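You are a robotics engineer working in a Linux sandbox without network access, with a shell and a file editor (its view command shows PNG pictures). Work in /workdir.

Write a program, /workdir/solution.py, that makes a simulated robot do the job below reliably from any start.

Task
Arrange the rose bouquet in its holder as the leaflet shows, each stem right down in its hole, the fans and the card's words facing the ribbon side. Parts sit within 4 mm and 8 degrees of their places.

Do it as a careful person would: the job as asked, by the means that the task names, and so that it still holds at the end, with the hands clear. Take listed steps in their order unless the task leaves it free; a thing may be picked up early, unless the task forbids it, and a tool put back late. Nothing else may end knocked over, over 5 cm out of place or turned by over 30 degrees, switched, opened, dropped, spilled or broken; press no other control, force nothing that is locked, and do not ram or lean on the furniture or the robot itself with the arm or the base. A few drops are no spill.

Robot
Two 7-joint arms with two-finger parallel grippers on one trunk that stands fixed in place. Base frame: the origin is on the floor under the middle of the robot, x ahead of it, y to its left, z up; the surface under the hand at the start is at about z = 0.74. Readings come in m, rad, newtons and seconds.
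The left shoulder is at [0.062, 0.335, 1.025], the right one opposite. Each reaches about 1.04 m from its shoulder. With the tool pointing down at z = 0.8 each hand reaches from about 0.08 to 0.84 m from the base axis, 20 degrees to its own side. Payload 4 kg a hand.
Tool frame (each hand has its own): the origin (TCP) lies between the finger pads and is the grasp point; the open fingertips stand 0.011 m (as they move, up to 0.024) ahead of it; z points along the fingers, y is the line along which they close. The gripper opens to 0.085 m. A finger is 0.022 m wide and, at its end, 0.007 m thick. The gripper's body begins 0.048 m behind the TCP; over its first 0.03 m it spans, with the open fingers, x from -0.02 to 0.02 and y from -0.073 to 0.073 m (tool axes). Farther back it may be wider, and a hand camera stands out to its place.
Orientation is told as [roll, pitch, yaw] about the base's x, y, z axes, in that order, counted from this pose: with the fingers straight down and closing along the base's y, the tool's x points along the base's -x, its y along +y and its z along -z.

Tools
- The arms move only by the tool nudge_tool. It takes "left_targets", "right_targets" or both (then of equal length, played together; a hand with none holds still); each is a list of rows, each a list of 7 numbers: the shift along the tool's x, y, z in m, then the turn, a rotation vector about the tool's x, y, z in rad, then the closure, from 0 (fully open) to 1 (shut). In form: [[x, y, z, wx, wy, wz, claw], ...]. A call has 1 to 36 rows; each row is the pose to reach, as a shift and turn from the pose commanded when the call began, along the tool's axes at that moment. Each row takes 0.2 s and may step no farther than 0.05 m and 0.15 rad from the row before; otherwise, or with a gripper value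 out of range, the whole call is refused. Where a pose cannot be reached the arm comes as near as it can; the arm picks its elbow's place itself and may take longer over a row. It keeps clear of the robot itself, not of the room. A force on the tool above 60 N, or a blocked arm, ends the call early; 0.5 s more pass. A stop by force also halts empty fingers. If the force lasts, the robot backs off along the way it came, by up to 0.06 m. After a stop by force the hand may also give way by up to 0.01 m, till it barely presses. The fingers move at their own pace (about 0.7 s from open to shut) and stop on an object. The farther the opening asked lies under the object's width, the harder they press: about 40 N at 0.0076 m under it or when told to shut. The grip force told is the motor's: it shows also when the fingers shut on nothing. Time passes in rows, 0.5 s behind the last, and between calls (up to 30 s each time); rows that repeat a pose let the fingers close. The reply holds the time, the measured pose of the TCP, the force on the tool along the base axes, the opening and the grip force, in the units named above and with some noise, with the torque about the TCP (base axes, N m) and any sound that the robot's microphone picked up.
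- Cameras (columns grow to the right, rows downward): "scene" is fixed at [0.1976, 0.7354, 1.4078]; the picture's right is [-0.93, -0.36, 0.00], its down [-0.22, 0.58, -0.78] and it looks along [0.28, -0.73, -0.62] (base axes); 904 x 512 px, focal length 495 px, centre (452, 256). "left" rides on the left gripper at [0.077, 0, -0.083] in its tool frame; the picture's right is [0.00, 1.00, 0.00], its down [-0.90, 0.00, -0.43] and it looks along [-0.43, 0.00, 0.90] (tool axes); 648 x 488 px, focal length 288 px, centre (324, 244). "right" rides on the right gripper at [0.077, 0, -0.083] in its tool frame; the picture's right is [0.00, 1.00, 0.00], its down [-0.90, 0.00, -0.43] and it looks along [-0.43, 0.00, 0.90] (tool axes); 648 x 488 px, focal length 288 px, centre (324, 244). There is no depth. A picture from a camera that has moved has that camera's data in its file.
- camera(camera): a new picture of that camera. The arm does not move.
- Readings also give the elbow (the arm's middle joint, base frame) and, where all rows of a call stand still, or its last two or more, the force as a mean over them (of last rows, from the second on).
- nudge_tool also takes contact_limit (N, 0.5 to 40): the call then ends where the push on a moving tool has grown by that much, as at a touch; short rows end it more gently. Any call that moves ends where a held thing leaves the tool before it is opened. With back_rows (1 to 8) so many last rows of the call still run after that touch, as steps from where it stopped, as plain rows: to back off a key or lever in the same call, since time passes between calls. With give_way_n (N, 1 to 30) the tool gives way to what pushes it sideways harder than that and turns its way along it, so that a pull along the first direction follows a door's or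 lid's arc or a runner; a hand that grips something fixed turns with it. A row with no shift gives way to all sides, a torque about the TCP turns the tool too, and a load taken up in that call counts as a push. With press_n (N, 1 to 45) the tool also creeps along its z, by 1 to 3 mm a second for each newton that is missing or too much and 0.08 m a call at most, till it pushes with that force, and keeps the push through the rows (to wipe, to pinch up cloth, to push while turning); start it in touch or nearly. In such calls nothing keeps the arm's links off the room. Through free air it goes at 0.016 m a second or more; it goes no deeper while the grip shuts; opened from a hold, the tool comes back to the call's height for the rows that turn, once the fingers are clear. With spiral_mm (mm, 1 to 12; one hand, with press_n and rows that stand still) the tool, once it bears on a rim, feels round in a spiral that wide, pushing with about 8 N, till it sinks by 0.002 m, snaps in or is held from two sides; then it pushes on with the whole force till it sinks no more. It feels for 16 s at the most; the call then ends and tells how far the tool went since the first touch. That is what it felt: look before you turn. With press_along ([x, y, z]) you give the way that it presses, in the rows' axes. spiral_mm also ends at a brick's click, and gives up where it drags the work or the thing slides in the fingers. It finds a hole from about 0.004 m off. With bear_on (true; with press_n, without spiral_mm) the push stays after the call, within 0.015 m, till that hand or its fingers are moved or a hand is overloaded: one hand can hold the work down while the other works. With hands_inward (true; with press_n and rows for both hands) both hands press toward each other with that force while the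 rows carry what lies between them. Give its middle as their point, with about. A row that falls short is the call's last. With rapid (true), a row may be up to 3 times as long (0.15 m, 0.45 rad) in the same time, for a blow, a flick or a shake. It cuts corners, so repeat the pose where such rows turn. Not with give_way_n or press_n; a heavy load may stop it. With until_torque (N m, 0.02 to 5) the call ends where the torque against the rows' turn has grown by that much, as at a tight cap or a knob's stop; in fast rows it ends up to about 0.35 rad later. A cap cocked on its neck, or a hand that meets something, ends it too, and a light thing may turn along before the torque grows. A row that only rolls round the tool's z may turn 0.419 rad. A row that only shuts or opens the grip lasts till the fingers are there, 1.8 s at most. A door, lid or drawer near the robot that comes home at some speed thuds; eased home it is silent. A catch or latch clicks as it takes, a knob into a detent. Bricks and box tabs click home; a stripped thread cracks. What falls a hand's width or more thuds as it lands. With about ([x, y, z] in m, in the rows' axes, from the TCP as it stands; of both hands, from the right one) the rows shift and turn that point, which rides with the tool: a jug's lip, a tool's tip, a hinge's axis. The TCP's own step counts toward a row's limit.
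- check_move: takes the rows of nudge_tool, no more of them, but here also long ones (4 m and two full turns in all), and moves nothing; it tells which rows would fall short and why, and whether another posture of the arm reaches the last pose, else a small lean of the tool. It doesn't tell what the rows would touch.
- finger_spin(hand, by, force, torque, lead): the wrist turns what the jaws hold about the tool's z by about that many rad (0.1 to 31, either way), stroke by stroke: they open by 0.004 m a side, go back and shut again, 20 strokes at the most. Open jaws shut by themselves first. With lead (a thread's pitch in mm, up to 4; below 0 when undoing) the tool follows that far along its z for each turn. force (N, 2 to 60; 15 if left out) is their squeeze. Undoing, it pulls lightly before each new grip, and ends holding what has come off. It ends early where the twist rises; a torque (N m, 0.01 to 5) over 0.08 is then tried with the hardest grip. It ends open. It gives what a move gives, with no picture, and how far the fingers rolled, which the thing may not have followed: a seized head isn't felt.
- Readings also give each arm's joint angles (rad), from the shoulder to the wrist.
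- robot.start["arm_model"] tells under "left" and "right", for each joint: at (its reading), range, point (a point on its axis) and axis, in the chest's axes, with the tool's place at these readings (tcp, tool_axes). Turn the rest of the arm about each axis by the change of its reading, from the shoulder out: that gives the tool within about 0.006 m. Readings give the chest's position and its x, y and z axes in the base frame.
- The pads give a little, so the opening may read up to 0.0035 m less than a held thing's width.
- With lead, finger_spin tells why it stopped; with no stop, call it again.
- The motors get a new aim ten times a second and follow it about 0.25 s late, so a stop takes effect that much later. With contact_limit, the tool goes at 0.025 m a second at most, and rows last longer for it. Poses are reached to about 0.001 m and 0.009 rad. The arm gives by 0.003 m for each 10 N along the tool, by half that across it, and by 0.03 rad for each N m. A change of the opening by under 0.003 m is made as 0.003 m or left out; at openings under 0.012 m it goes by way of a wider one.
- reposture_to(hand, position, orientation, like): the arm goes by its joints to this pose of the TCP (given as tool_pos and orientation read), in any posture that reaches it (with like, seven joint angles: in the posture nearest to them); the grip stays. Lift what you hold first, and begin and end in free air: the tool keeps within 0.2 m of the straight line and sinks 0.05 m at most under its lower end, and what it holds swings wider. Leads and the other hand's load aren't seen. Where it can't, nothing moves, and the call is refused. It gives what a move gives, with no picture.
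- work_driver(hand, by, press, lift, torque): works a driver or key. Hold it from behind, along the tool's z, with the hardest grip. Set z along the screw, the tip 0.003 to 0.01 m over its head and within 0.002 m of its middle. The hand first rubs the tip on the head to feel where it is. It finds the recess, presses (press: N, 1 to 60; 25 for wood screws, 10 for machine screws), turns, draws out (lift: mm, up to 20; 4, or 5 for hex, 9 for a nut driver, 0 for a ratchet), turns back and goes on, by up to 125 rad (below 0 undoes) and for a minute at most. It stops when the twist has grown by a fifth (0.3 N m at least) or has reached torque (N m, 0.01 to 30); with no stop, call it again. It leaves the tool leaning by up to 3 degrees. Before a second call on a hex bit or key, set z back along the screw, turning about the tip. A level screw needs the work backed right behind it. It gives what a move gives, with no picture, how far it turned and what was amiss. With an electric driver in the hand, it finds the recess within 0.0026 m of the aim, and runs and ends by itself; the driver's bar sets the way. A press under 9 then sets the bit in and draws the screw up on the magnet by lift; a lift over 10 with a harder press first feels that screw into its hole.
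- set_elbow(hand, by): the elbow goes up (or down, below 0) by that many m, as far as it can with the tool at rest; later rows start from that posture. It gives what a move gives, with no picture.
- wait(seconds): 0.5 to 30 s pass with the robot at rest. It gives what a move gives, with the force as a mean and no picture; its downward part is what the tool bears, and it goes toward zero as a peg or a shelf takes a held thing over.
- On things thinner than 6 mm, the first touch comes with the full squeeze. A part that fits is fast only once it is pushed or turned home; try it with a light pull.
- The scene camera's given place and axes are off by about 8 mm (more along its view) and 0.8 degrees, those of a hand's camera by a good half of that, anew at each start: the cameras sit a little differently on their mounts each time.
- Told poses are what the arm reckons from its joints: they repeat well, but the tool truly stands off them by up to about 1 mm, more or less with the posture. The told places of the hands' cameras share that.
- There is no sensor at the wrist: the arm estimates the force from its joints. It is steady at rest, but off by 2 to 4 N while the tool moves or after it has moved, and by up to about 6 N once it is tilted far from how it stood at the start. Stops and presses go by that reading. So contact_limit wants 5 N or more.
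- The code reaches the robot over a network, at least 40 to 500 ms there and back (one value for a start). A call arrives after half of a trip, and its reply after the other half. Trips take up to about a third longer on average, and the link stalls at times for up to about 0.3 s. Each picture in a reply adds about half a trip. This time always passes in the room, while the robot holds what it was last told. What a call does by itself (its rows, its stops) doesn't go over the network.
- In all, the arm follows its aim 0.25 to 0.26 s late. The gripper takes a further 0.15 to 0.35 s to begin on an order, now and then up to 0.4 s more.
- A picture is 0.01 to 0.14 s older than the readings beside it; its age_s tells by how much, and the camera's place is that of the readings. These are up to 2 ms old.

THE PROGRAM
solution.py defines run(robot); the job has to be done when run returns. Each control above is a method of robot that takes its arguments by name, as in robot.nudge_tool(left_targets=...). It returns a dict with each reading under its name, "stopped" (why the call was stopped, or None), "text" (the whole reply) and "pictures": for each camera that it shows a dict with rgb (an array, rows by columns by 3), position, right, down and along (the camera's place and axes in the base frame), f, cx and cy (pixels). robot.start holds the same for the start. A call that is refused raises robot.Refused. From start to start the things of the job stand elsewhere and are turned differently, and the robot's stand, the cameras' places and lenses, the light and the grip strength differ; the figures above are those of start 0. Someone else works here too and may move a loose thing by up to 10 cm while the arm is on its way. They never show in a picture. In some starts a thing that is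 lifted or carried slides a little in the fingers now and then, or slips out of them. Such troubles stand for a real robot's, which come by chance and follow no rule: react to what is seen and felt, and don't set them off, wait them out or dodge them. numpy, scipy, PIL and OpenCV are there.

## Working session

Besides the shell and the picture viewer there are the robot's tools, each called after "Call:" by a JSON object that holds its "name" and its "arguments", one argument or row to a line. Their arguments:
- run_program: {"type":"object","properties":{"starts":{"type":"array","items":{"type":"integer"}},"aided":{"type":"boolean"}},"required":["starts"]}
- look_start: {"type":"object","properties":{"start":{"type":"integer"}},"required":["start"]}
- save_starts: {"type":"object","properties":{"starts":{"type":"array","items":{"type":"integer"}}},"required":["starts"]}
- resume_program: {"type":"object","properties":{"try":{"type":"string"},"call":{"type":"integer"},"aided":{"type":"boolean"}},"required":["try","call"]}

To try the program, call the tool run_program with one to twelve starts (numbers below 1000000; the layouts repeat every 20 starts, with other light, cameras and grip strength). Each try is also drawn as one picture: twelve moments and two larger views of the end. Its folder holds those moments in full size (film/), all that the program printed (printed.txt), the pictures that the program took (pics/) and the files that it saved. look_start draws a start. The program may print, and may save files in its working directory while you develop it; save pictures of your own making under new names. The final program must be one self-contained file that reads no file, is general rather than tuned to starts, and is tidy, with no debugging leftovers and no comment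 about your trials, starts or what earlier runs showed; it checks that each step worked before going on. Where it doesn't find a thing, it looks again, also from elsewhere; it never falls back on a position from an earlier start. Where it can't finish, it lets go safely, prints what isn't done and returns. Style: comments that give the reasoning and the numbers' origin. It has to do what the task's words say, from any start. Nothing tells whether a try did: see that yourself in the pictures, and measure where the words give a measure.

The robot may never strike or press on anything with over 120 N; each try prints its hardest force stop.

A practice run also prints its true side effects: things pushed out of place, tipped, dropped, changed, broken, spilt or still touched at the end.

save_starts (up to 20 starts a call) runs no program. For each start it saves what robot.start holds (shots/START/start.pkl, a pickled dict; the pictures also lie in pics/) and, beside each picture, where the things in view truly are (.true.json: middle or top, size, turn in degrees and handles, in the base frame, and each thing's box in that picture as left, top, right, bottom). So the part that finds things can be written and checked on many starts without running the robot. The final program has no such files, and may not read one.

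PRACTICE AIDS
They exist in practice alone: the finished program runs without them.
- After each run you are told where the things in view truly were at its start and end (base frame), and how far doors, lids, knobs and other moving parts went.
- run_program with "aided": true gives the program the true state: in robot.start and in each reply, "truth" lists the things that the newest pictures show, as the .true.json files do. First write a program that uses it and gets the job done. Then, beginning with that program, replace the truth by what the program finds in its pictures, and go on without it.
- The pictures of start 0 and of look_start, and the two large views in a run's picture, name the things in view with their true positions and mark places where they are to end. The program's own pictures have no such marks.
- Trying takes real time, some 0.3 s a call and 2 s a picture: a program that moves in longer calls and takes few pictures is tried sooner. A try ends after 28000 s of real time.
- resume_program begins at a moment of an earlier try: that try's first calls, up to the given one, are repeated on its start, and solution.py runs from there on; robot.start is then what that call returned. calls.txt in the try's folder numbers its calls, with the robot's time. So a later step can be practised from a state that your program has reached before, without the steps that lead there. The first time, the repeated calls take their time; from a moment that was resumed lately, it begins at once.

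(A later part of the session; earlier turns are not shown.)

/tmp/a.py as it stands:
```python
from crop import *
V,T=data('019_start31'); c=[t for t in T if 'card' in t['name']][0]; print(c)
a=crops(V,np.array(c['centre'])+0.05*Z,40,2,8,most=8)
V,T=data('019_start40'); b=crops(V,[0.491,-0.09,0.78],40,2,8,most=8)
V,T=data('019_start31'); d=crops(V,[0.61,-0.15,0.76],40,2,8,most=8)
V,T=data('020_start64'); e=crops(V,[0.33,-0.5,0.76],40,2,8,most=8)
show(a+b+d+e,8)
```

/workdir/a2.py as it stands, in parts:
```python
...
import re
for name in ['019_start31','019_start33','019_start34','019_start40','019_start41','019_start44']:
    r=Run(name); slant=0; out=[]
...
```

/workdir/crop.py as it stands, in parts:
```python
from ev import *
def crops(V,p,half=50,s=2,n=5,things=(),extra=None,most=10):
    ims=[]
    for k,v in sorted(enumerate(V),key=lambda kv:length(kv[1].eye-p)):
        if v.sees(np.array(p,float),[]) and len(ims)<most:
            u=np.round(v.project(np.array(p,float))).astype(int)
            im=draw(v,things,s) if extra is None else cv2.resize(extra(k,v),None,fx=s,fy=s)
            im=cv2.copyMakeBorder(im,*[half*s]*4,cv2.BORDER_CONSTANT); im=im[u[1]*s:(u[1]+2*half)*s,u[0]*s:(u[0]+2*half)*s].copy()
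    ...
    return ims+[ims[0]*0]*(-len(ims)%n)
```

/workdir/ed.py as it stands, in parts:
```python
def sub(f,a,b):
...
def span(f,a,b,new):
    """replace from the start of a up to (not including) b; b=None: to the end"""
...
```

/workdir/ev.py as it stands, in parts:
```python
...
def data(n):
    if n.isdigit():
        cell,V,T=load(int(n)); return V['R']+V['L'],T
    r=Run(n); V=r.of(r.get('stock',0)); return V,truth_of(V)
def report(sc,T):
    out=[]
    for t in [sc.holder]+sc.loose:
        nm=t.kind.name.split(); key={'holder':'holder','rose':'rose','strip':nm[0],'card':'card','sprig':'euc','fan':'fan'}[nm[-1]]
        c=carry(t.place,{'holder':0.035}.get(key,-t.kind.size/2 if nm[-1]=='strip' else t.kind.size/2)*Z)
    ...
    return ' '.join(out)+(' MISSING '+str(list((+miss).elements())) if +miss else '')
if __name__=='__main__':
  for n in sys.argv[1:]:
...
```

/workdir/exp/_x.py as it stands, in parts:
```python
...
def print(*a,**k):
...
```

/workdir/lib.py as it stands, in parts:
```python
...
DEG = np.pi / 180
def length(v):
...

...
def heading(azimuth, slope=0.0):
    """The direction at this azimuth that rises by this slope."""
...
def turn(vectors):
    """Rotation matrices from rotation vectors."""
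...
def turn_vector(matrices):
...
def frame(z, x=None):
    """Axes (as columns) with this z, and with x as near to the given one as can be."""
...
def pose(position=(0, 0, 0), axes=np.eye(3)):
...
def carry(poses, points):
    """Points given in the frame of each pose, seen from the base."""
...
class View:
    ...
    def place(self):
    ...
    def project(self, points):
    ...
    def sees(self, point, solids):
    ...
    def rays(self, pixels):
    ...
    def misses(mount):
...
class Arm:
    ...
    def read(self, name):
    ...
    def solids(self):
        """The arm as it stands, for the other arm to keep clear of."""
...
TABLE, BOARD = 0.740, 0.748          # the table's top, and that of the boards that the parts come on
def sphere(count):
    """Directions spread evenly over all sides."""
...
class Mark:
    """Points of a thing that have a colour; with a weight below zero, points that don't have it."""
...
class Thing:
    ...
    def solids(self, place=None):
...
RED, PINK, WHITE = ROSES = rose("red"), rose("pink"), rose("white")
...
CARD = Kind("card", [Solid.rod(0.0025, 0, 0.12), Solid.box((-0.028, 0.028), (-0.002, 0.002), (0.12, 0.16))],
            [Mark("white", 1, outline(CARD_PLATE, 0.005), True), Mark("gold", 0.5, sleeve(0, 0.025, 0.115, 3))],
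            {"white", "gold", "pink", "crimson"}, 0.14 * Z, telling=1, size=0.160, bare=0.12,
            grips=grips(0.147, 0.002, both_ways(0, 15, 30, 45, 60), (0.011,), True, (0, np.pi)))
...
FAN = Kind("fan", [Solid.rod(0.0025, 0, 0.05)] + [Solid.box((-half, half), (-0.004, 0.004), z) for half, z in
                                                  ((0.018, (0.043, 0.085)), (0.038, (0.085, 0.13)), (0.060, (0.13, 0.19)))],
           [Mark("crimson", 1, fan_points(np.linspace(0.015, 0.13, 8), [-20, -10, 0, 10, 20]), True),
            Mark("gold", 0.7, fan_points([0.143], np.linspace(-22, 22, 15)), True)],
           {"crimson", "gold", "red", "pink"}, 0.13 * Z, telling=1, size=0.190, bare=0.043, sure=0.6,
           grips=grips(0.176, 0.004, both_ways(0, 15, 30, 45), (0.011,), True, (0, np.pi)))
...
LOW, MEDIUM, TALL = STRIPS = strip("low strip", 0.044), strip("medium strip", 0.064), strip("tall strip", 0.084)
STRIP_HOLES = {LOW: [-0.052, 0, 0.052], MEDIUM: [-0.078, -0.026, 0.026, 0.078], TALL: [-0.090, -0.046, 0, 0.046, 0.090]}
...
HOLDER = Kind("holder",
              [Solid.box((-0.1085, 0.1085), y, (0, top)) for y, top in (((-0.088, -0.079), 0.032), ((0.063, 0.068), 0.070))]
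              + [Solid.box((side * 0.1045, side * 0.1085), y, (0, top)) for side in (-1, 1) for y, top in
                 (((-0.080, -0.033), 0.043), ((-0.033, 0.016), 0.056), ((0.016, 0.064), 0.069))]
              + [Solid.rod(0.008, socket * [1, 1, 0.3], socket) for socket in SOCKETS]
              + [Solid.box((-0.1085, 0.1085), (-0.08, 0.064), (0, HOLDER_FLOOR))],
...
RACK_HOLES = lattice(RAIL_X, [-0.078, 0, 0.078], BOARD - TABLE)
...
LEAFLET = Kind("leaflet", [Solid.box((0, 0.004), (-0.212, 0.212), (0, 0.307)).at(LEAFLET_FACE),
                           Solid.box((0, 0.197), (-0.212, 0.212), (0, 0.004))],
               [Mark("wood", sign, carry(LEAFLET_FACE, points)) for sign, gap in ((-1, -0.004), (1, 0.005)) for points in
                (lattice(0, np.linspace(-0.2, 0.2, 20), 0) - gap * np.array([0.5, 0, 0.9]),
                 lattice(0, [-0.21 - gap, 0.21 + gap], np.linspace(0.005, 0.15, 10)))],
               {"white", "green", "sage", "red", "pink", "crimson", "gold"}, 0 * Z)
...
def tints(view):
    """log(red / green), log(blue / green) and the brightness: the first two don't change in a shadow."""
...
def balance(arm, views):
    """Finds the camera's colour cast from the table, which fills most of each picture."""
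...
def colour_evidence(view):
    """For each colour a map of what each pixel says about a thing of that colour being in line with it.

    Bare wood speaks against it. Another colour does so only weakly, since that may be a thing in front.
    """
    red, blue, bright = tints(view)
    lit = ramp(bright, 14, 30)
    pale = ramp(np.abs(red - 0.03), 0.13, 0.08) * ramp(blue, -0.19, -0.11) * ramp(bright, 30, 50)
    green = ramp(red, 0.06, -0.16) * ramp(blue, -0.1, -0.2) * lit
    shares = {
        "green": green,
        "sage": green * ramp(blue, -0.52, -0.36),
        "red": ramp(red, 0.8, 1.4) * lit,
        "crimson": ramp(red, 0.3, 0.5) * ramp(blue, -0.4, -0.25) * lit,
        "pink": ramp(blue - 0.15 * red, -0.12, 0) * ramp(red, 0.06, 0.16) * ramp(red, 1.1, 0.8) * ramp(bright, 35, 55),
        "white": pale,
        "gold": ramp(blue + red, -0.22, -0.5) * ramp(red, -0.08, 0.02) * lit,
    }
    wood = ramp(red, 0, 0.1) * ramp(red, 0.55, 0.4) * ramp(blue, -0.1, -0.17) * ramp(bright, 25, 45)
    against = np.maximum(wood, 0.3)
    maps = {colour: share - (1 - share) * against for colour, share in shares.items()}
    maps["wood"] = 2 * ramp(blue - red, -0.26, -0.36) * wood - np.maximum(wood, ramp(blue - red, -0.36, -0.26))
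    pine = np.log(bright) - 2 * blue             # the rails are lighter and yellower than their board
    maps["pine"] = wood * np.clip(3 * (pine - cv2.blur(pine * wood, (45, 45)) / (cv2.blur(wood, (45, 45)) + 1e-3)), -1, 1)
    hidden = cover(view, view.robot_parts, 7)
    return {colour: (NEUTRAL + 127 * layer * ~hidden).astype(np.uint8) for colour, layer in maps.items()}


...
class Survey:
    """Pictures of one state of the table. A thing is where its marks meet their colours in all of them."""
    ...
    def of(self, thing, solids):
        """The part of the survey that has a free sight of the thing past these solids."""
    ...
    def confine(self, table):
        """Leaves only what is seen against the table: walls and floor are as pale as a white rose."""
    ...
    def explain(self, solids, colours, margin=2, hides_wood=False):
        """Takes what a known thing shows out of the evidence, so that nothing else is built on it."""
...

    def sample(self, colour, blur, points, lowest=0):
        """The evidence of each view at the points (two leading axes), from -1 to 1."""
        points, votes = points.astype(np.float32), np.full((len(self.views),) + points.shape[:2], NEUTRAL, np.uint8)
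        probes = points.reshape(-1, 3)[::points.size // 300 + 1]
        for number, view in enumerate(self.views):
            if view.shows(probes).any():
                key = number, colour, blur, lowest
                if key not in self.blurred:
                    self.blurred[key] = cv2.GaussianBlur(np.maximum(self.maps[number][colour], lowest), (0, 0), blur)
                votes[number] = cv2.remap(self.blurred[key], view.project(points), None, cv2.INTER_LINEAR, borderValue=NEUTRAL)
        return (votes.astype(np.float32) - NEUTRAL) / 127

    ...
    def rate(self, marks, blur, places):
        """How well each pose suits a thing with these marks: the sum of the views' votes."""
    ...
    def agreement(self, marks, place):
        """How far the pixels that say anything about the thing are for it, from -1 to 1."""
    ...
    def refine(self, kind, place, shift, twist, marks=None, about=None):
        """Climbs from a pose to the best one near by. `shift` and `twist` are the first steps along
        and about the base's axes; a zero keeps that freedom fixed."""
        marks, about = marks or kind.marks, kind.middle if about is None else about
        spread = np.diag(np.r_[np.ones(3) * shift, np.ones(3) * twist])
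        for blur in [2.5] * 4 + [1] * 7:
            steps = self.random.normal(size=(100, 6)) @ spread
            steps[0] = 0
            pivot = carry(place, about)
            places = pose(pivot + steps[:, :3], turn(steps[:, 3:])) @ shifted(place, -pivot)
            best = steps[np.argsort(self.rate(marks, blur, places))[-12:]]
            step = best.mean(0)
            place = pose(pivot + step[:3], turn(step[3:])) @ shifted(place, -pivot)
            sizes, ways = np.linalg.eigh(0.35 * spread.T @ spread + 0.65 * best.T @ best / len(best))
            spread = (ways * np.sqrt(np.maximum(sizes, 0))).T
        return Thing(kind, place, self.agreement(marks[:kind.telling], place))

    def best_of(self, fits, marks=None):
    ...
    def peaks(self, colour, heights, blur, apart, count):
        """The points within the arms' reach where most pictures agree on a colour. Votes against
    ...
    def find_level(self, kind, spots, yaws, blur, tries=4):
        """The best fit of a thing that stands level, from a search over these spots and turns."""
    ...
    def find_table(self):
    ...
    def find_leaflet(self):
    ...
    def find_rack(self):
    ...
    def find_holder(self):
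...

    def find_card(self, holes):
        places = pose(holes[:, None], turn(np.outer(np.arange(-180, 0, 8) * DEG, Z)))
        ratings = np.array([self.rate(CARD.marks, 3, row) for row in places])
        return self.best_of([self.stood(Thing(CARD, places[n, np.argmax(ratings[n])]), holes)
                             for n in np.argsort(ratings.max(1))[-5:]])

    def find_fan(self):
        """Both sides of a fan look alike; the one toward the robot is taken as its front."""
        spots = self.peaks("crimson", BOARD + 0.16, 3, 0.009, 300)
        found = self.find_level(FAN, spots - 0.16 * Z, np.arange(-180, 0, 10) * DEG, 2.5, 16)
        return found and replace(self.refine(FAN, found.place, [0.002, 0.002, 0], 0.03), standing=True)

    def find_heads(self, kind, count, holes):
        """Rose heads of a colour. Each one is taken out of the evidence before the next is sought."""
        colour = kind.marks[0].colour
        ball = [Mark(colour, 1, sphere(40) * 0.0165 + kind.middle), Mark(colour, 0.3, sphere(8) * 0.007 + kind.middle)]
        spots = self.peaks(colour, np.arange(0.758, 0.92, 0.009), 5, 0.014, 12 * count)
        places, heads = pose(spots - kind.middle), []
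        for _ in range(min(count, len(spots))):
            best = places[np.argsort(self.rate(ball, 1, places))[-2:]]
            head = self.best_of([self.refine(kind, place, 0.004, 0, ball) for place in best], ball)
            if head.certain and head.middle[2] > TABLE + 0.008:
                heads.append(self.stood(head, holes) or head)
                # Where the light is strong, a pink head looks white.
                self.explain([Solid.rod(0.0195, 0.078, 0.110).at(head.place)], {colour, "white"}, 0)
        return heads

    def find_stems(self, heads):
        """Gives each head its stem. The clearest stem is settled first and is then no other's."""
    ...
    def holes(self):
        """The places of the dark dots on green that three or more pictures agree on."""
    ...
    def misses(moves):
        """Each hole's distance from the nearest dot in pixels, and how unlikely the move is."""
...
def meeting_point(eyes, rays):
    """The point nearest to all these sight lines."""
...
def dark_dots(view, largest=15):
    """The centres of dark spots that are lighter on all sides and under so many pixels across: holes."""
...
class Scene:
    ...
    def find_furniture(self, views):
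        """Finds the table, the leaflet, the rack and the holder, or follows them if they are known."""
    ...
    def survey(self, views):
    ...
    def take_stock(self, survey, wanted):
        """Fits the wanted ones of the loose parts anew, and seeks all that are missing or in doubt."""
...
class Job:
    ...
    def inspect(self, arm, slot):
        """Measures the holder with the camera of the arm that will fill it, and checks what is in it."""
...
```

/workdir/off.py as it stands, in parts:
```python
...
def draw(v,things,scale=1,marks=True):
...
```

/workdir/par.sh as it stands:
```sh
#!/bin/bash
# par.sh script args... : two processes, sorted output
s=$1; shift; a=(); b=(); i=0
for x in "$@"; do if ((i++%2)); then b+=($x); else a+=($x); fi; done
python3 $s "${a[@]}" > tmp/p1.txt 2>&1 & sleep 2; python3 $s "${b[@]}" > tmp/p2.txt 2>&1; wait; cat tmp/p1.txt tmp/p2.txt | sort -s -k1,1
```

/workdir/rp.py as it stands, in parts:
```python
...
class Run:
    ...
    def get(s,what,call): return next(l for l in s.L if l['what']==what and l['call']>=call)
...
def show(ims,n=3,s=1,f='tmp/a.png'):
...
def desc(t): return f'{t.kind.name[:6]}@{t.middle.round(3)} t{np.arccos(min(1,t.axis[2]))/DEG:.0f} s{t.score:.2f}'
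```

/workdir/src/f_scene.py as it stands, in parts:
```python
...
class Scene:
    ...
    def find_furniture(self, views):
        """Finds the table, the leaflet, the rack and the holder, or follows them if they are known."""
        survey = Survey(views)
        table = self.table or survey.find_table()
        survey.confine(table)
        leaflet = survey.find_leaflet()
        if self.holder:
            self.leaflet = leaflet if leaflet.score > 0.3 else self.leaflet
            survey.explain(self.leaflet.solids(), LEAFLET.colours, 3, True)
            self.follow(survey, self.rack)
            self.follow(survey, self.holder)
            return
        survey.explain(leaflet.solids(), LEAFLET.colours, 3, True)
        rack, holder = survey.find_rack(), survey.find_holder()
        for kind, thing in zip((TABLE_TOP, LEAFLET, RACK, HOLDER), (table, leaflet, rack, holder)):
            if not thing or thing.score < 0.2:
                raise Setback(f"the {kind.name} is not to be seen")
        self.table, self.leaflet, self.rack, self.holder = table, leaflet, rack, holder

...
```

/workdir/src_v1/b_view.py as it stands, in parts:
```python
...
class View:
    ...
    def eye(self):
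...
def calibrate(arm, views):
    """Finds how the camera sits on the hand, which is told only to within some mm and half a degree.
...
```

View /workdir/tmp/a.png

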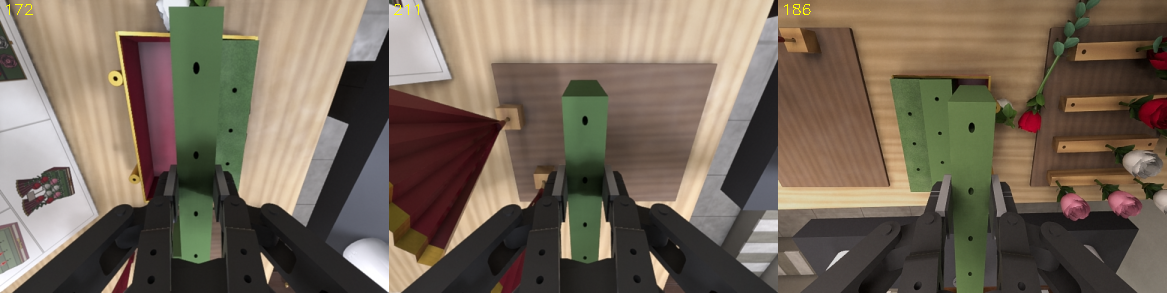

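```bash
cd /workdir; python3 - < /tmp/a.py
```

```text
{'name': 'card pick', 'centre': [0.526, -0.258, 0.828], 'size': [0.056, 0.005, 0.16], 'yaw': -90.0, 'tilt': 3, 'foot_top_z': [0.748, 0.908], 'n': 1}
```

View /workdir/tmp/a.png

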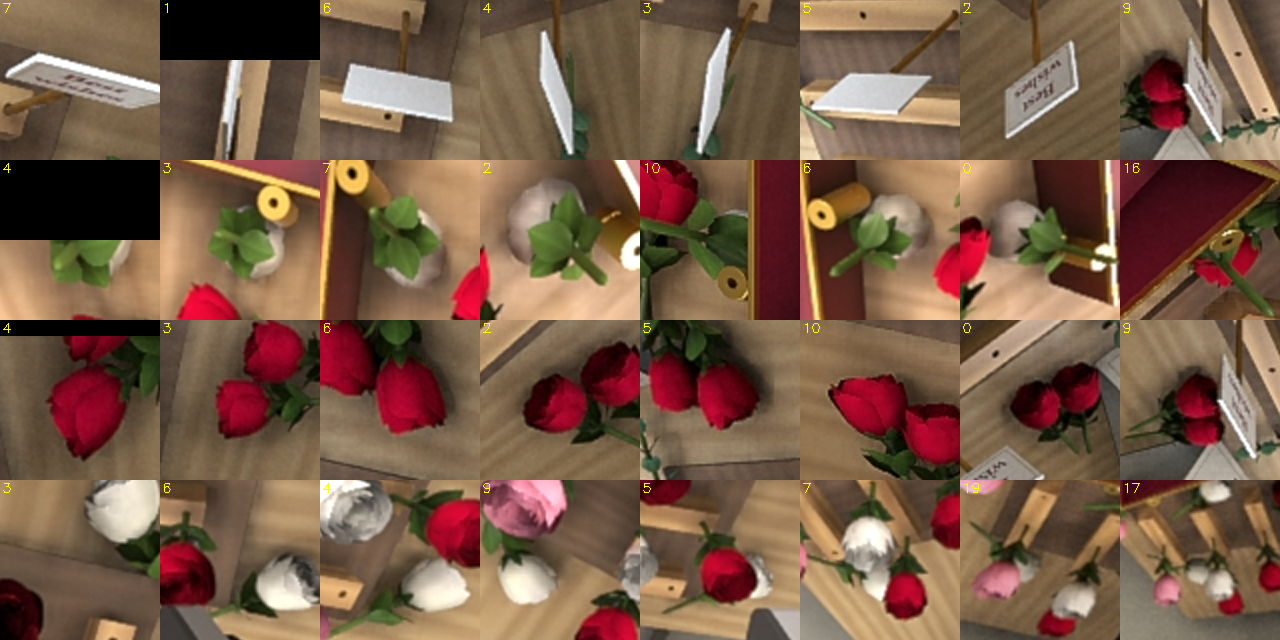

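```bash
cd /workdir && python3 - <<'EOF'
from crop import *
V,T=data('019_start31'); sc=Scene(); sc.find_furniture(V); print(sc.rack.place[:3,3],sc.rack.score,np.arctan2(*sc.rack.place[1::-1,0])/DEG)
print(carry(sc.rack.place,RACK_HOLES)[:,:2].round(3).tolist())
a=[draw(V[k],[sc.rack]) for k in (6,8)]
S=sc.survey(V); c=S.find_card(carry(sc.rack.place,RACK_HOLES)); print(desc(c))
for n in ('020_start51','020_start54','020_start71','019_start44','23'):
    V,T=data(n); S=Survey(V); S.confine(S.find_table()); S.explain(S.find_leaflet().solids(), LEAFLET.colours, 3, True); h=S.find_holder(); print(n,h.place[:3,3],round(h.score,2),[t['centre'] for t in T if 'holder' in t['name']], 'rack',round(S.find_rack().score,2))
    if '51' in n: a+=[draw(V[k],[h]) for k in (13,16)]
show(a,2)
EOF
```

```text
[ 0.4143 -0.1783  0.74  ] 0.8520312905311584 0.10822590902217648
[[0.298, -0.257], [0.298, -0.179], [0.298, -0.101], [0.376, -0.256], [0.376, -0.178], [0.375, -0.1], [0.453, -0.256], [0.453, -0.178], [0.453, -0.1], [0.531, -0.256], [0.531, -0.178], [0.53, -0.1]]
card@[ 0.523 -0.258  0.888] t3 s0.95
020_start51 [0.3676 0.087  0.74  ] 0.17 [[0.374, 0.09, 0.775]] rack 0.76
020_start54 [0.4791 0.0085 0.74  ] 0.38 [[0.481, 0.008, 0.775]] rack 0.73
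020_start71 [0.3722 0.0888 0.74  ] 0.37 [[0.374, 0.09, 0.775]] rack 0.81
019_start44 [ 0.3863 -0.0796  0.74  ] 0.49 [[0.388, -0.081, 0.775]] rack 0.84
23 [ 0.5436 -0.0008  0.74  ] 0.43 [[0.544, -0.001, 0.775]] rack 0.61
```

View /workdir/tmp/a.png

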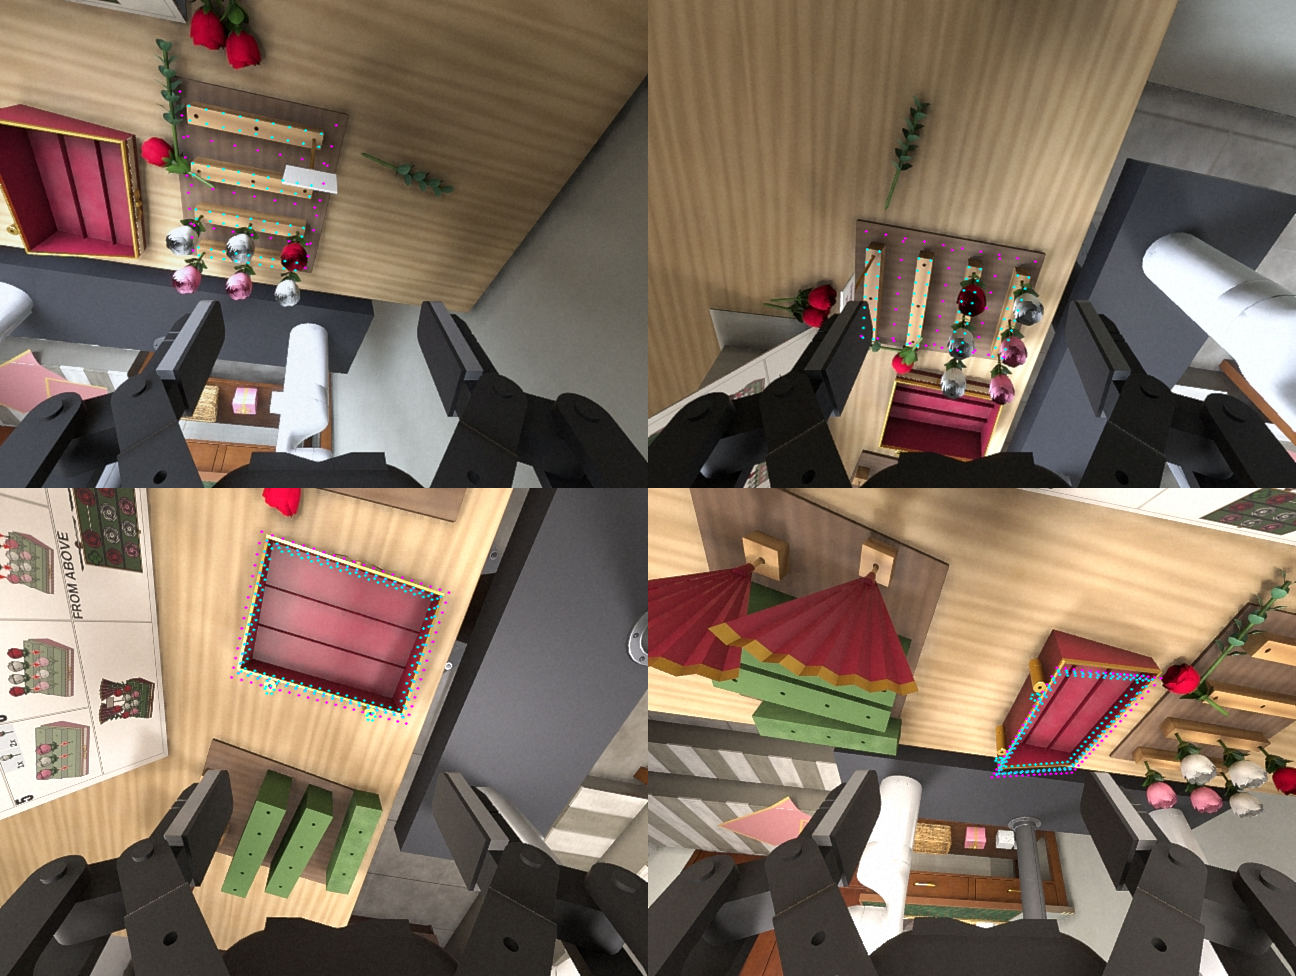

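```bash
cd /workdir && sed -n '/^def calibrate/,$p' src/b_view.py; python3 - <<'EOF'
from crop import *
for n in ['019_start31','020_start51','020_start71','019_start34','020_start54','019_start44','020_start64','020_start53']:
    V,T=data(n); out=[]
    for side in ('left','right'):
        own=[v for v in V if v.arm.side==side]; arm=own[0].arm; m0=arm.mount.copy(); arm.mount=np.eye(4); r=calibrate(arm,own)
        out.append(f"{side[0]} n={r} {(arm.mount[:3,3]*1e3).round(1)} {(turn_vector(arm.mount[:3,:3])*1e3).round(0)} v{len(own)}")
    print(n,*out)
EOF
```

```text
def calibrate(arm, views):
    """Finds how the camera sits on the hand, which is told only to within some mm and half a degree.

    The mount is the one that makes the two sight lines meet for each point that shows in two
    pictures. The pictures must differ in roll and in tilt.
    """
    marks, told, focal = [landmarks(view) for view in views], np.array([view.told for view in views]), views[0].focal
    pairs = []
    for i, k in itertools.combinations(range(len(views)), 2):
        if min(len(marks[i][0]), len(marks[k][0])) < 3:
            continue
        a, b = marks[i][0] @ told[i, :3, :3].T, marks[k][0] @ told[k, :3, :3].T
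        miss = unit(np.cross(told[i, :3, 3] - told[k, :3, 3], a)) @ b.T
        gaps = np.sqrt(np.maximum(2 - 2 * marks[i][1] @ marks[k][1].T, 0))
        gaps[np.abs(miss) * focal > 15] = 2                  # the mount's error can't be more than that
        best, second = np.partition(gaps, 1, 1)[:, :2].T
        pairs += [(i, k, marks[i][0][n], marks[k][0][np.argmin(gaps[n])])
                  for n in np.flatnonzero((best < 0.7 * second) & (best < 0.45))]
    if len(pairs) < 100:
        raise Setback(f"too few points to calibrate the {arm.side} camera")
    first, second, first_rays, second_rays = map(np.array, zip(*pairs))

    def misses(mount):
        places = told @ pose(mount[:3], turn(mount[3:]))
        a = np.einsum("nij,nj->ni", places[first, :3, :3], first_rays)
        b = np.einsum("nij,nj->ni", places[second, :3, :3], second_rays)
        base = places[first, :3, 3] - places[second, :3, 3]
        across_a, across_b = np.cross(base, a), np.cross(base, b)
        pixels = focal * (a * across_b).sum(1) / np.hypot(length(across_a), length(across_b) + 1e-9)
        return np.r_[pixels, mount / 0.02]                   # the last terms hold what the pictures leave open

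    mount = np.zeros(6)
    for pixels in (4, 1, 0.35):
        mount = least_squares(misses, mount, loss="cauchy", f_scale=pixels, x_scale=0.01).x
    arm.mount = pose(mount[:3], turn(mount[3:]))
019_start31 l n=None [ 0.9 -3.   1.9] [5. 7. 2.] v10 r n=None [ 1.1 -3.9 -6.1] [-6. -0. -2.] v10
020_start51 l n=None [-3.   4.2 -3.1] [ -7.  -9. -10.] v10 r n=None [4.7 5.  3.9] [ -3. -11.  11.] v10
020_start71 l n=None [ 1.1 -0.9  0.9] [ 2. -6. -0.] v10 r n=None [3.7 1.2 3.2] [12.  2.  3.] v10
019_start34 l n=None [-1.7  1.1 -7.8] [-1.  7.  3.] v10 r n=None [-1.8  0.4 -3.6] [ 4. -0. -2.] v10
020_start54 l n=None [-4.8  3.8  0. ] [ 6.  2. -1.] v10 r n=None [-2.8  0.9  7.4] [-3.  4.  2.] v10
019_start44 l n=None [-3.4  0.3 -3.4] [-1.  0. -1.] v10 r n=None [-1.   0.3  1.2] [-4.  2. -0.] v10
020_start64 l n=None [ 2.3 -3.9  2.5] [ 2. -1.  1.] v10 r n=None [-1.9  3.7  4.6] [ 0. -3.  0.] v10
020_start53 l n=None [-3.6 -1.5 -3.9] [ 1. -4. -6.] v10 r n=None [ 2.3 -3.5  5.3] [-6. -1. -5.] v10
```

```bash
cd /workdir && cat > cal.py <<'EOF'
from crop import *
import lib,inspect
src=inspect.getsource(lib.calibrate).replace("    arm.mount = pose","    m=misses(mount)[:-6]; arm.info=(len(m),np.mean(abs(m)<0.5).round(2),np.median(abs(m)).round(2),np.bincount(np.r_[first,second][np.r_[abs(m),abs(m)]<0.5],minlength=10))\n    arm.mount = pose")
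exec(src,lib.__dict__)
def resid(own,T):
    """mean pixel miss between true strip holes and dots"""
    H=[]
    for t in T:
        if 'strip' in t['name']:
            k={'low':LOW,'medium':MEDIUM,'tall':TALL}[t['name'].split()[0]]; H+=[np.array(t['centre'])+k.size/2*Z+x*heading(t['yaw']*DEG) for x in STRIP_HOLES[k]]
    H=np.array(H); D=[dark_dots(v) for v in own]; errs=[]; offs=[]
    for h in H:
        E,R=[],[]
        for v,d in zip(own,D):
            g=length(d-v.project(h))
            if len(g) and g.min()<7: E.append(v.eye); R.append(v.rays(d[np.argmin(g)]))
        if len(E)>3:
            p=meeting_point(np.array(E),np.array(R)); errs+=list(length(np.cross(p-np.array(E),np.array(R)))); offs.append(p-h)
    return len(errs),(np.median(errs)*1e3).round(2),(np.median(offs,0)*1e3).round(1)
if __name__=='__main__':
  for n in sys.argv[1:]:
    V,T=data(n)
    for side in ('left','right'):
        own=[v for v in V if v.arm.side==side]; arm=own[0].arm; arm.mount=np.eye(4); lib.calibrate(arm,own)
        print(n[4:],side[0],*arm.info,resid(own,T) if side=='left' else '')
EOF
./par.sh cal.py 019_start{31,34,40,44} 020_start{51,53,54,71}
```

```text
start31 l 1625 0.39 1.04 [111 135 247 217  86  96  50 126 127  81] (84, np.float64(0.13), array([ 0.8,  0.8, -0.2]))
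start31 r 1794 0.37 1.0 [124  83 125 168 164 106 113 131 167 159] 
start34 l 1850 0.33 1.41 [120 121 225 200  72 118  85 100 107  90] (107, np.float64(0.49), array([-1.7, -0. , -0.2]))
start34 r 1180 0.51 0.48 [ 95  77 112 166 142  74  99  92 182 161] 
start40 l 1521 0.37 1.33 [ 68 128 180 127 107 107  85 127  80 111] (114, np.float64(0.23), array([ 0.6,  0.1, -0.6]))
start40 r 1669 0.5 0.5 [162  99 143 263 233  90 125  98 213 244] 
start44 l 2074 0.31 1.89 [ 74 101 168 129 124 149  91 184 140 138] (109, np.float64(0.24), array([-1.3,  0.9, -0.3]))
start44 r 1756 0.51 0.49 [117 162 253 255 132 160 111 208 250 128] 
start51 l 1912 0.41 0.86 [184 140 316 250 114  73  73 181 158  77] (71, np.float64(0.27), array([-0.2,  0.4, -1.3]))
start51 r 2050 0.38 0.85 [103 126 128 237 198 149 128 116 170 213] 
start53 l 2282 0.36 1.3 [141 175 280 260 122 128  92 173 135 152] (105, np.float64(0.24), array([-0.5, -0.5, -0.8]))
start53 r 1603 0.46 0.58 [102 109 201 206 133 134 110 202 211  78] 
start54 l 1518 0.48 0.59 [145 128 229 186 112 131 105 141 149 130] (99, np.float64(0.18), array([-0.9,  0.1, -0.7]))
start54 r 1939 0.4 0.79 [ 96 127 126 210 187 126 116  83 251 226] 
start71 l 1323 0.4 0.89 [108 115 186 172  81  65  63  99  97  64] (85, np.float64(0.35), array([ 0.6, -0.8, -0.3]))
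start71 r 1656 0.45 0.63 [128 112 114 239 199 115 105 121 164 189] 
```

```bash
cd /workdir && python3 - <<'EOF'
from crop import *
for n in ('020_start51','020_start71','020_start54'):
    V,T=data(n); S=Survey(V); S.confine(S.find_table()); S.explain(S.find_leaflet().solids(), LEAFLET.colours, 3, True); h=S.find_holder()
    for i in range(4):
        print(n,h.place[:3,3],round(np.arctan2(*h.place[1::-1,0])/DEG,1),round(h.score,2),S.rate(HOLDER.marks,1,h.place[None]).round(2)); h=S.refine(HOLDER,h.place,[.004,.004,0],[0,0,.03])
    print([(t['centre'],t['yaw']) for t in T if 'holder' in t['name']])
V,T=data('020_start54'); sc=Scene(); sc.find_furniture(V); S=sc.survey(V); H=S.holes(); print(H.round(3).tolist()); print([(t['name'],t['centre'],t['yaw'],t['tilt']) for t in T if 'strip' in t['name']])
a=[bgr(V[k].rgb) for k in (16,17)]+[cv2.cvtColor(S.maps[k]['green'],cv2.COLOR_GRAY2BGR) for k in (16,17)]; show(a,4,0.5)
EOF
```

```text
020_start51 [0.3676 0.087  0.74  ] -4.3 0.17 [1.3]
020_start51 [0.3676 0.0869 0.74  ] -4.3 0.17 [1.3]
020_start51 [0.3676 0.0869 0.74  ] -4.3 0.17 [1.3]
020_start51 [0.3676 0.0869 0.74  ] -4.3 0.17 [1.3]
[([0.374, 0.09, 0.775], -5.0)]
020_start71 [0.3722 0.0888 0.74  ] -4.8 0.37 [3.35]
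020_start71 [0.3723 0.0889 0.74  ] -4.8 0.37 [3.35]
020_start71 [0.3723 0.0889 0.74  ] -4.8 0.37 [3.35]
020_start71 [0.3723 0.0889 0.74  ] -4.8 0.37 [3.35]
[([0.374, 0.09, 0.775], -5.0)]
020_start54 [0.4791 0.0085 0.74  ] -88.9 0.38 [3.42]
020_start54 [0.4791 0.0085 0.74  ] -88.9 0.38 [3.42]
020_start54 [0.4791 0.0085 0.74  ] -88.9 0.38 [3.42]
020_start54 [0.4791 0.0086 0.74  ] -88.9 0.38 [3.42]
[([0.481, 0.008, 0.775], -89.0)]
[]
[('low foam strip', [0.326, 0.237, 0.77], 83.0, 0), ('medium foam strip', [0.413, 0.315, 0.78], -90.0, 0), ('tall foam strip', [0.487, 0.316, 0.79], -90.0, 0)]
```

View /workdir/tmp/a.png

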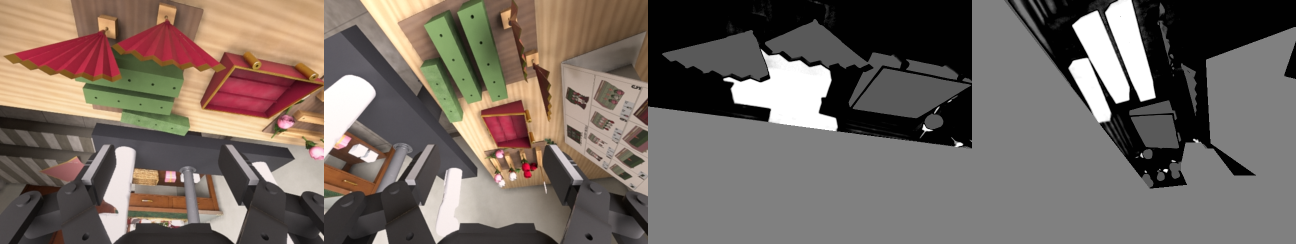

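```bash
cd /workdir && python3 - <<'EOF'
from ed import *
sub('ev.py',"V=r.of(r.get('stock',0)); return","""V=r.of(r.get('stock',0))
    for arm in (r.c.left,r.c.right):
        own=[v for v in V if v.arm is arm]
        if np.allclose(arm.mount,np.eye(4)): calibrate(arm,own); balance(arm,own)
    return""")
EOF
./par.sh ev.py 020_start{51,54,71}; python3 - <<'EOF'
from crop import *
import lib
V,T=data('019_start31'); sc=Scene(); sc.find_furniture(V)
f=Survey.find_card
def g(self,holes):
    c=f(self,holes); print('card',desc(c),len(self.of(c,[]).views),self.of(c,[]).agreement(CARD.marks[:1],c.place))
    places = pose(holes[:, None], turn(np.outer(np.arange(-180, 0, 8) * DEG, Z)))
    print(np.array([self.rate(CARD.marks, 3, row) for row in places]).max(1).round(1)); return c
Survey.find_card=g
sc.take_stock(sc.survey(V),[])
EOF
```

```text
020_start51 euc92:6/2/0.94 **red88:13/-0/0.96@[,0.61,-0.16,,0.76] **red85:49/5/0.96@[,0.62,-0.12,,0.76] MISSING ['card'] 13
020_start54 euc92:5/2/0.77 13
020_start71 **red88:17/-17/0.96@[,0.61,-0.16,,0.76] **red85:48/1/0.96@[,0.62,-0.12,,0.76] MISSING ['card'] 13
card card@[ 0.304 -0.101  0.888] t3 s0.29 10 0.2920078635215759
[-1.  -1.  -0.7 -3.2 -2.3 -1.  -6.2 -5.6 -5.3 -2.  -5.  -5.6 -1.4 -3.3]
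```

```bash
cd /workdir && python3 - <<'EOF'
from crop import *
for n in ('019_start40','20'):
    V,T=data(n); sc=Scene(); sc.find_furniture(V); S=sc.survey(V)
    t=[t for t in T if length(np.subtract(t['centre'],[0.491,-0.09,0.794]))<0.01][0]; print(t)
    p=np.array([0.487,-0.083,0.757]) 
    S.explain(sc.holder.solids(), HOLDER.colours)
    ball = [Mark('white', 1, sphere(40) * 0.0165 + WHITE.middle), Mark('white', 0.3, sphere(8) * 0.007 + WHITE.middle)]
    h=S.refine(WHITE,pose(p-WHITE.middle),0.004,0,ball); print(desc(h)); p=h.middle
    a=crops(V,p,24,3,8,most=8); b=crops(V,p,24,3,8,most=8,extra=lambda k,v:cv2.cvtColor(S.maps[k]['white'],cv2.COLOR_GRAY2BGR))
    c=crops(V,p,24,3,8,most=8,extra=lambda k,v:np.clip(np.dstack([128+400*tints(v)[1],0*tints(v)[0]+128,128+400*tints(v)[0]]),0,255).astype(np.uint8))
    for k in range(10):
        if V[k].sees(p,[]):
            u=V[k].project(p).round().astype(int); r,bl,br=[x[max(0,u[1]-10):u[1]+10,max(0,u[0]-10):u[0]+10].ravel() for x in tints(V[k])]; m=bl>np.percentile(bl,70); print(k,[np.median(x[m]).round(2).item() for x in (r,bl,br)],end=' ')
    print()
    if n!='20': ims=a+b+c
show(ims,8)
EOF
```

```text
{'name': 'short rose', 'centre': [0.491, -0.09, 0.794], 'size': [0.042, 0.041, 0.108], 'yaw': -10.0, 'tilt': 180, 'foot_top_z': [0.74, 0.848], 'n': 1}
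white @[ 0.491 -0.085  0.743] t0 s0.20
0 [0.05000000074505806, -0.05999999865889549, 180.8000030517578] 2 [0.03999999910593033, -0.05000000074505806, 198.63999938964844] 3 [-0.17000000178813934, -0.5299999713897705, 142.25999450683594] 5 [0.03999999910593033, -0.11999999731779099, 186.8800048828125] 6 [0.029999999329447746, -0.10999999940395355, 195.5399932861328] 7 [-0.25, -0.7099999785423279, 110.18000030517578] 8 [0.17000000178813934, -0.05999999865889549, 182.1300048828125] 9 [1.3700000047683716, 0.3100000023841858, 206.17999267578125] 
{'name': 'short rose', 'centre': [0.491, -0.09, 0.794], 'size': [0.042, 0.041, 0.108], 'yaw': -10.0, 'tilt': 180, 'foot_top_z': [0.74, 0.848]}
white @[ 0.493 -0.085  0.743] t0 s0.03
0 [0.07000000029802322, -0.07000000029802322, 148.49000549316406] 2 [0.03999999910593033, -0.07000000029802322, 137.6999969482422] 3 [-0.03999999910593033, -0.36000001430511475, 151.02999877929688] 5 [0.03999999910593033, -0.09000000357627869, 187.9499969482422] 6 [0.029999999329447746, -0.09000000357627869, 206.25999450683594] 7 [-0.25999999046325684, -0.7300000190734863, 79.41999816894531] 8 [0.2199999988079071, -0.07000000029802322, 146.02999877929688] 9 [1.1299999952316284, 0.25, 172.9499969482422] 
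```

View /workdir/tmp/a.png

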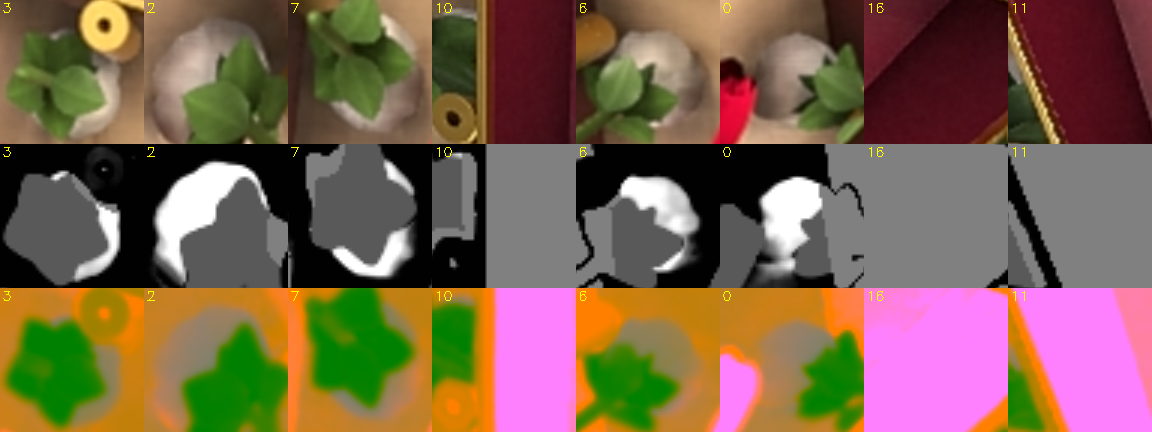

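```bash
cd /workdir && python3 - <<'EOF'
from ed import *
sub('e','''    Bare wood speaks against it. Another colour does so only weakly, since that may be a thing in front.
''','''    Bare wood speaks against it. Another colour does so only weakly, since that may be a thing in front,
    and green hardly at all, since every rose is partly behind its own leaves.
''')
sub('e','against = np.maximum(wood, 0.3)','against = np.maximum(wood, 0.3 - 0.22 * green)')
sub('e','''            best = steps[np.argsort(self.rate(marks, blur, places))[-12:]]
''','''            sunk = np.maximum(TABLE - 0.001 - carry(places, marks[0].points)[..., 2].min(1), 0)
            best = steps[np.argsort(self.rate(marks, blur, places) - 500 * sunk)[-12:]]
''')
sub('e','''    def sample(self, colour''','''    def explain_leaflet(self, leaflet):
        """Its face shows all the colours of the parts; its foot is only pale, and parts may lie on it."""
        self.explain(leaflet.solids()[:1], LEAFLET.colours, 3, True)
        self.explain(leaflet.solids()[1:], {"white"}, 3, True)

    def sample(self, colour''')
s=open('src/f_scene.py').read()
s=s.replace('survey.explain(self.leaflet.solids(), LEAFLET.colours, 3, True)','survey.explain_leaflet(self.leaflet)').replace('survey.explain(leaflet.solids(), LEAFLET.colours, 3, True)','survey.explain_leaflet(leaflet)')
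open('src/f_scene.py','w').write(s)
span('e','    def find_card','    def find_heads','''    def find_card(self, holes):
        """The card, standing in one of these holes. It may lean by the play in its hole."""
        leans = [0 * Z] + [0.045 * heading(azimuth) for azimuth in np.arange(6) * np.pi / 3]
        axes = (turn(leans)[:, None] @ turn(np.outer(np.arange(-180, 0, 10) * DEG, Z))).reshape(-1, 3, 3)
        places = pose(holes[:, None], axes)
        ratings = np.array([self.rate(CARD.marks, 2, row) for row in places])
        return self.best_of([replace(self.refine(CARD, places[n, np.argmax(ratings[n])], 0, [0.02, 0.02, 0.08], about=0 * Z), standing=True)
                             for n in np.argsort(ratings.max(1))[-4:]])

    def find_fan(self):
        """A fan that stands. Both its sides look alike; the one toward the robot is taken as its front."""
        spots = self.peaks("crimson", BOARD + 0.16, 3, 0.009, 300)
        found = self.find_level(FAN, spots - 0.16 * Z, np.arange(-180, 0, 10) * DEG, 2.5, 16)
        return found and replace(self.refine(FAN, found.place, [0.002, 0.002, 0], 0.03), standing=True)

    def find_fallen(self, kind):
        """The card or a fan, lying on the table or across other things: its sheet is as level as its stick allows."""
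        spots = self.peaks(kind.marks[0].colour, np.arange(0.743, 0.86, 0.009), 3, 0.015, 14)
        axes = np.array([frame(way, np.cross(Z, way)) for way in sphere(700) if abs(way[2]) < 0.8])
        coarse, fits = [replace(mark, points=mark.points[::2]) for mark in kind.marks], []
        for spot in spots:
            places = pose(spot - axes @ kind.middle, axes)
            ratings = self.rate(coarse, 3, places) - 20 * (places[:, 2, 3] < TABLE - 0.012)
            fits.append(self.refine(kind, places[np.argmax(ratings)], 0.008, 0.08))
        found = self.best_of(fits)
        return found and self.refine(kind, self.refine(kind, found.place, 0.004, 0.06).place, 0.001, 0.02)

''')
EOF
./par.sh ev.py $(seq 10 29) 019_start{31,33,34,40,41,44} 020_start{51,53,54,62,64,71}
```

```text
019_start31 **red88:12/-10/0.97@[,0.61,-0.15,,0.76] 13
019_start33 whi84:6/-1/0.79 13
019_start34 hol0:1/0/0.48 euc92:7/2/0.79 13
019_start40  MISSING ['white rose'] 13
019_start41  13
019_start44  13
020_start51 euc92:6/2/0.94 **red88:13/-1/0.96@[,0.61,-0.16,,0.76] **red85:50/4/0.96@[,0.62,-0.12,,0.76] 13
020_start53  13
020_start54 euc92:5/2/0.77 13
020_start62  13
020_start64  13
020_start71 **red88:16/-8/0.96@[,0.61,-0.16,,0.76] **red85:48/2/0.96@[,0.62,-0.12,,0.76] 13
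10  11
11 **red88:13/-11/0.96@[,0.61,-0.15,,0.76] 10
12  10
13 euc79:6/1/0.90 10
14 euc92:5/2/0.82 11
15 euc92:6/2/0.80 11
16  11
17 **euc92:30/-1/0.86@[,0.71,-0.15,,0.75] **euc75:216/100/0.73@[,0.52,-0.24,,0.78] red111:8/-6/0.94 **red180:17/-20/0.42@[,0.52,-0.23,,0.76] 11
18 **red3:53/107/0.67@[,0.37,-0.43,,0.84] MISSING ['red rose'] 11
19 hol0:3/0/0.39 tal0:7/0/0.94 med0:7/0/0.89 low0:7/0/0.90 **euc87:16/4/0.81@[,0.75,-0.11,,0.74] whi89:6/1/0.93 11
20  MISSING ['white rose'] 13
21 whi87:5/-4/0.97 14
22 fan 0.65 fan 0.68 14
23 hol0:0/0/0.43 13
24  14
25 pin2:5/8/0.89 whi2:5/4/0.80 **whi2:2/13/0.55 whi2:5/7/0.73 14
26 euc92:7/2/0.92 whi89:5/-6/0.97 14
27 hol0:1/0/0.47 red170:7/-1/0.60 14
28 red148:10/0/0.73 14
29 low10:3/-8/0.81 euc92:6/1/0.94 14
```

```bash
cd /workdir && python3 - <<'EOF'
from crop import *
ims=[]
for n,p in (('020_start51',[0.64,-0.14,0.76]),('17',[0.68,-0.12,0.76]),('17',[0.52,-0.23,0.78]),('18',[0.37,-0.43,0.8])):
    V,T=data(n); sc=Scene(); sc.find_furniture(V); sc.take_stock(sc.survey(V),[])
    print(n,[(t['name'][:6],t['centre'],t['tilt']) for t in T if length(np.subtract(t['centre'],p))<0.1])
    ims+=crops(V,p,65,2,5,things=[t for t in sc.loose if t.kind not in STRIPS],most=5)
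show(ims,5)
EOF
```

```text
020_start51 [('short ', [0.662, -0.116, 0.756], 85), ('short ', [0.649, -0.145, 0.759], 88)]
17 [('short ', [0.715, -0.205, 0.779], 111), ('eucaly', [0.706, -0.087, 0.755], 92), ('eucaly', [0.711, -0.153, 0.769], 75)]
17 [('short ', [0.476, -0.153, 0.802], 2), ('short ', [0.478, -0.227, 0.802], 5), ('short ', [0.517, -0.233, 0.802], 180)]
18 [('short ', [0.301, -0.389, 0.802], 2), ('short ', [0.304, -0.467, 0.802], 2), ('short ', [0.379, -0.385, 0.802], 3), ('short ', [0.368, -0.434, 0.801], 13), ('short ', [0.458, -0.386, 0.802], 2)]
```

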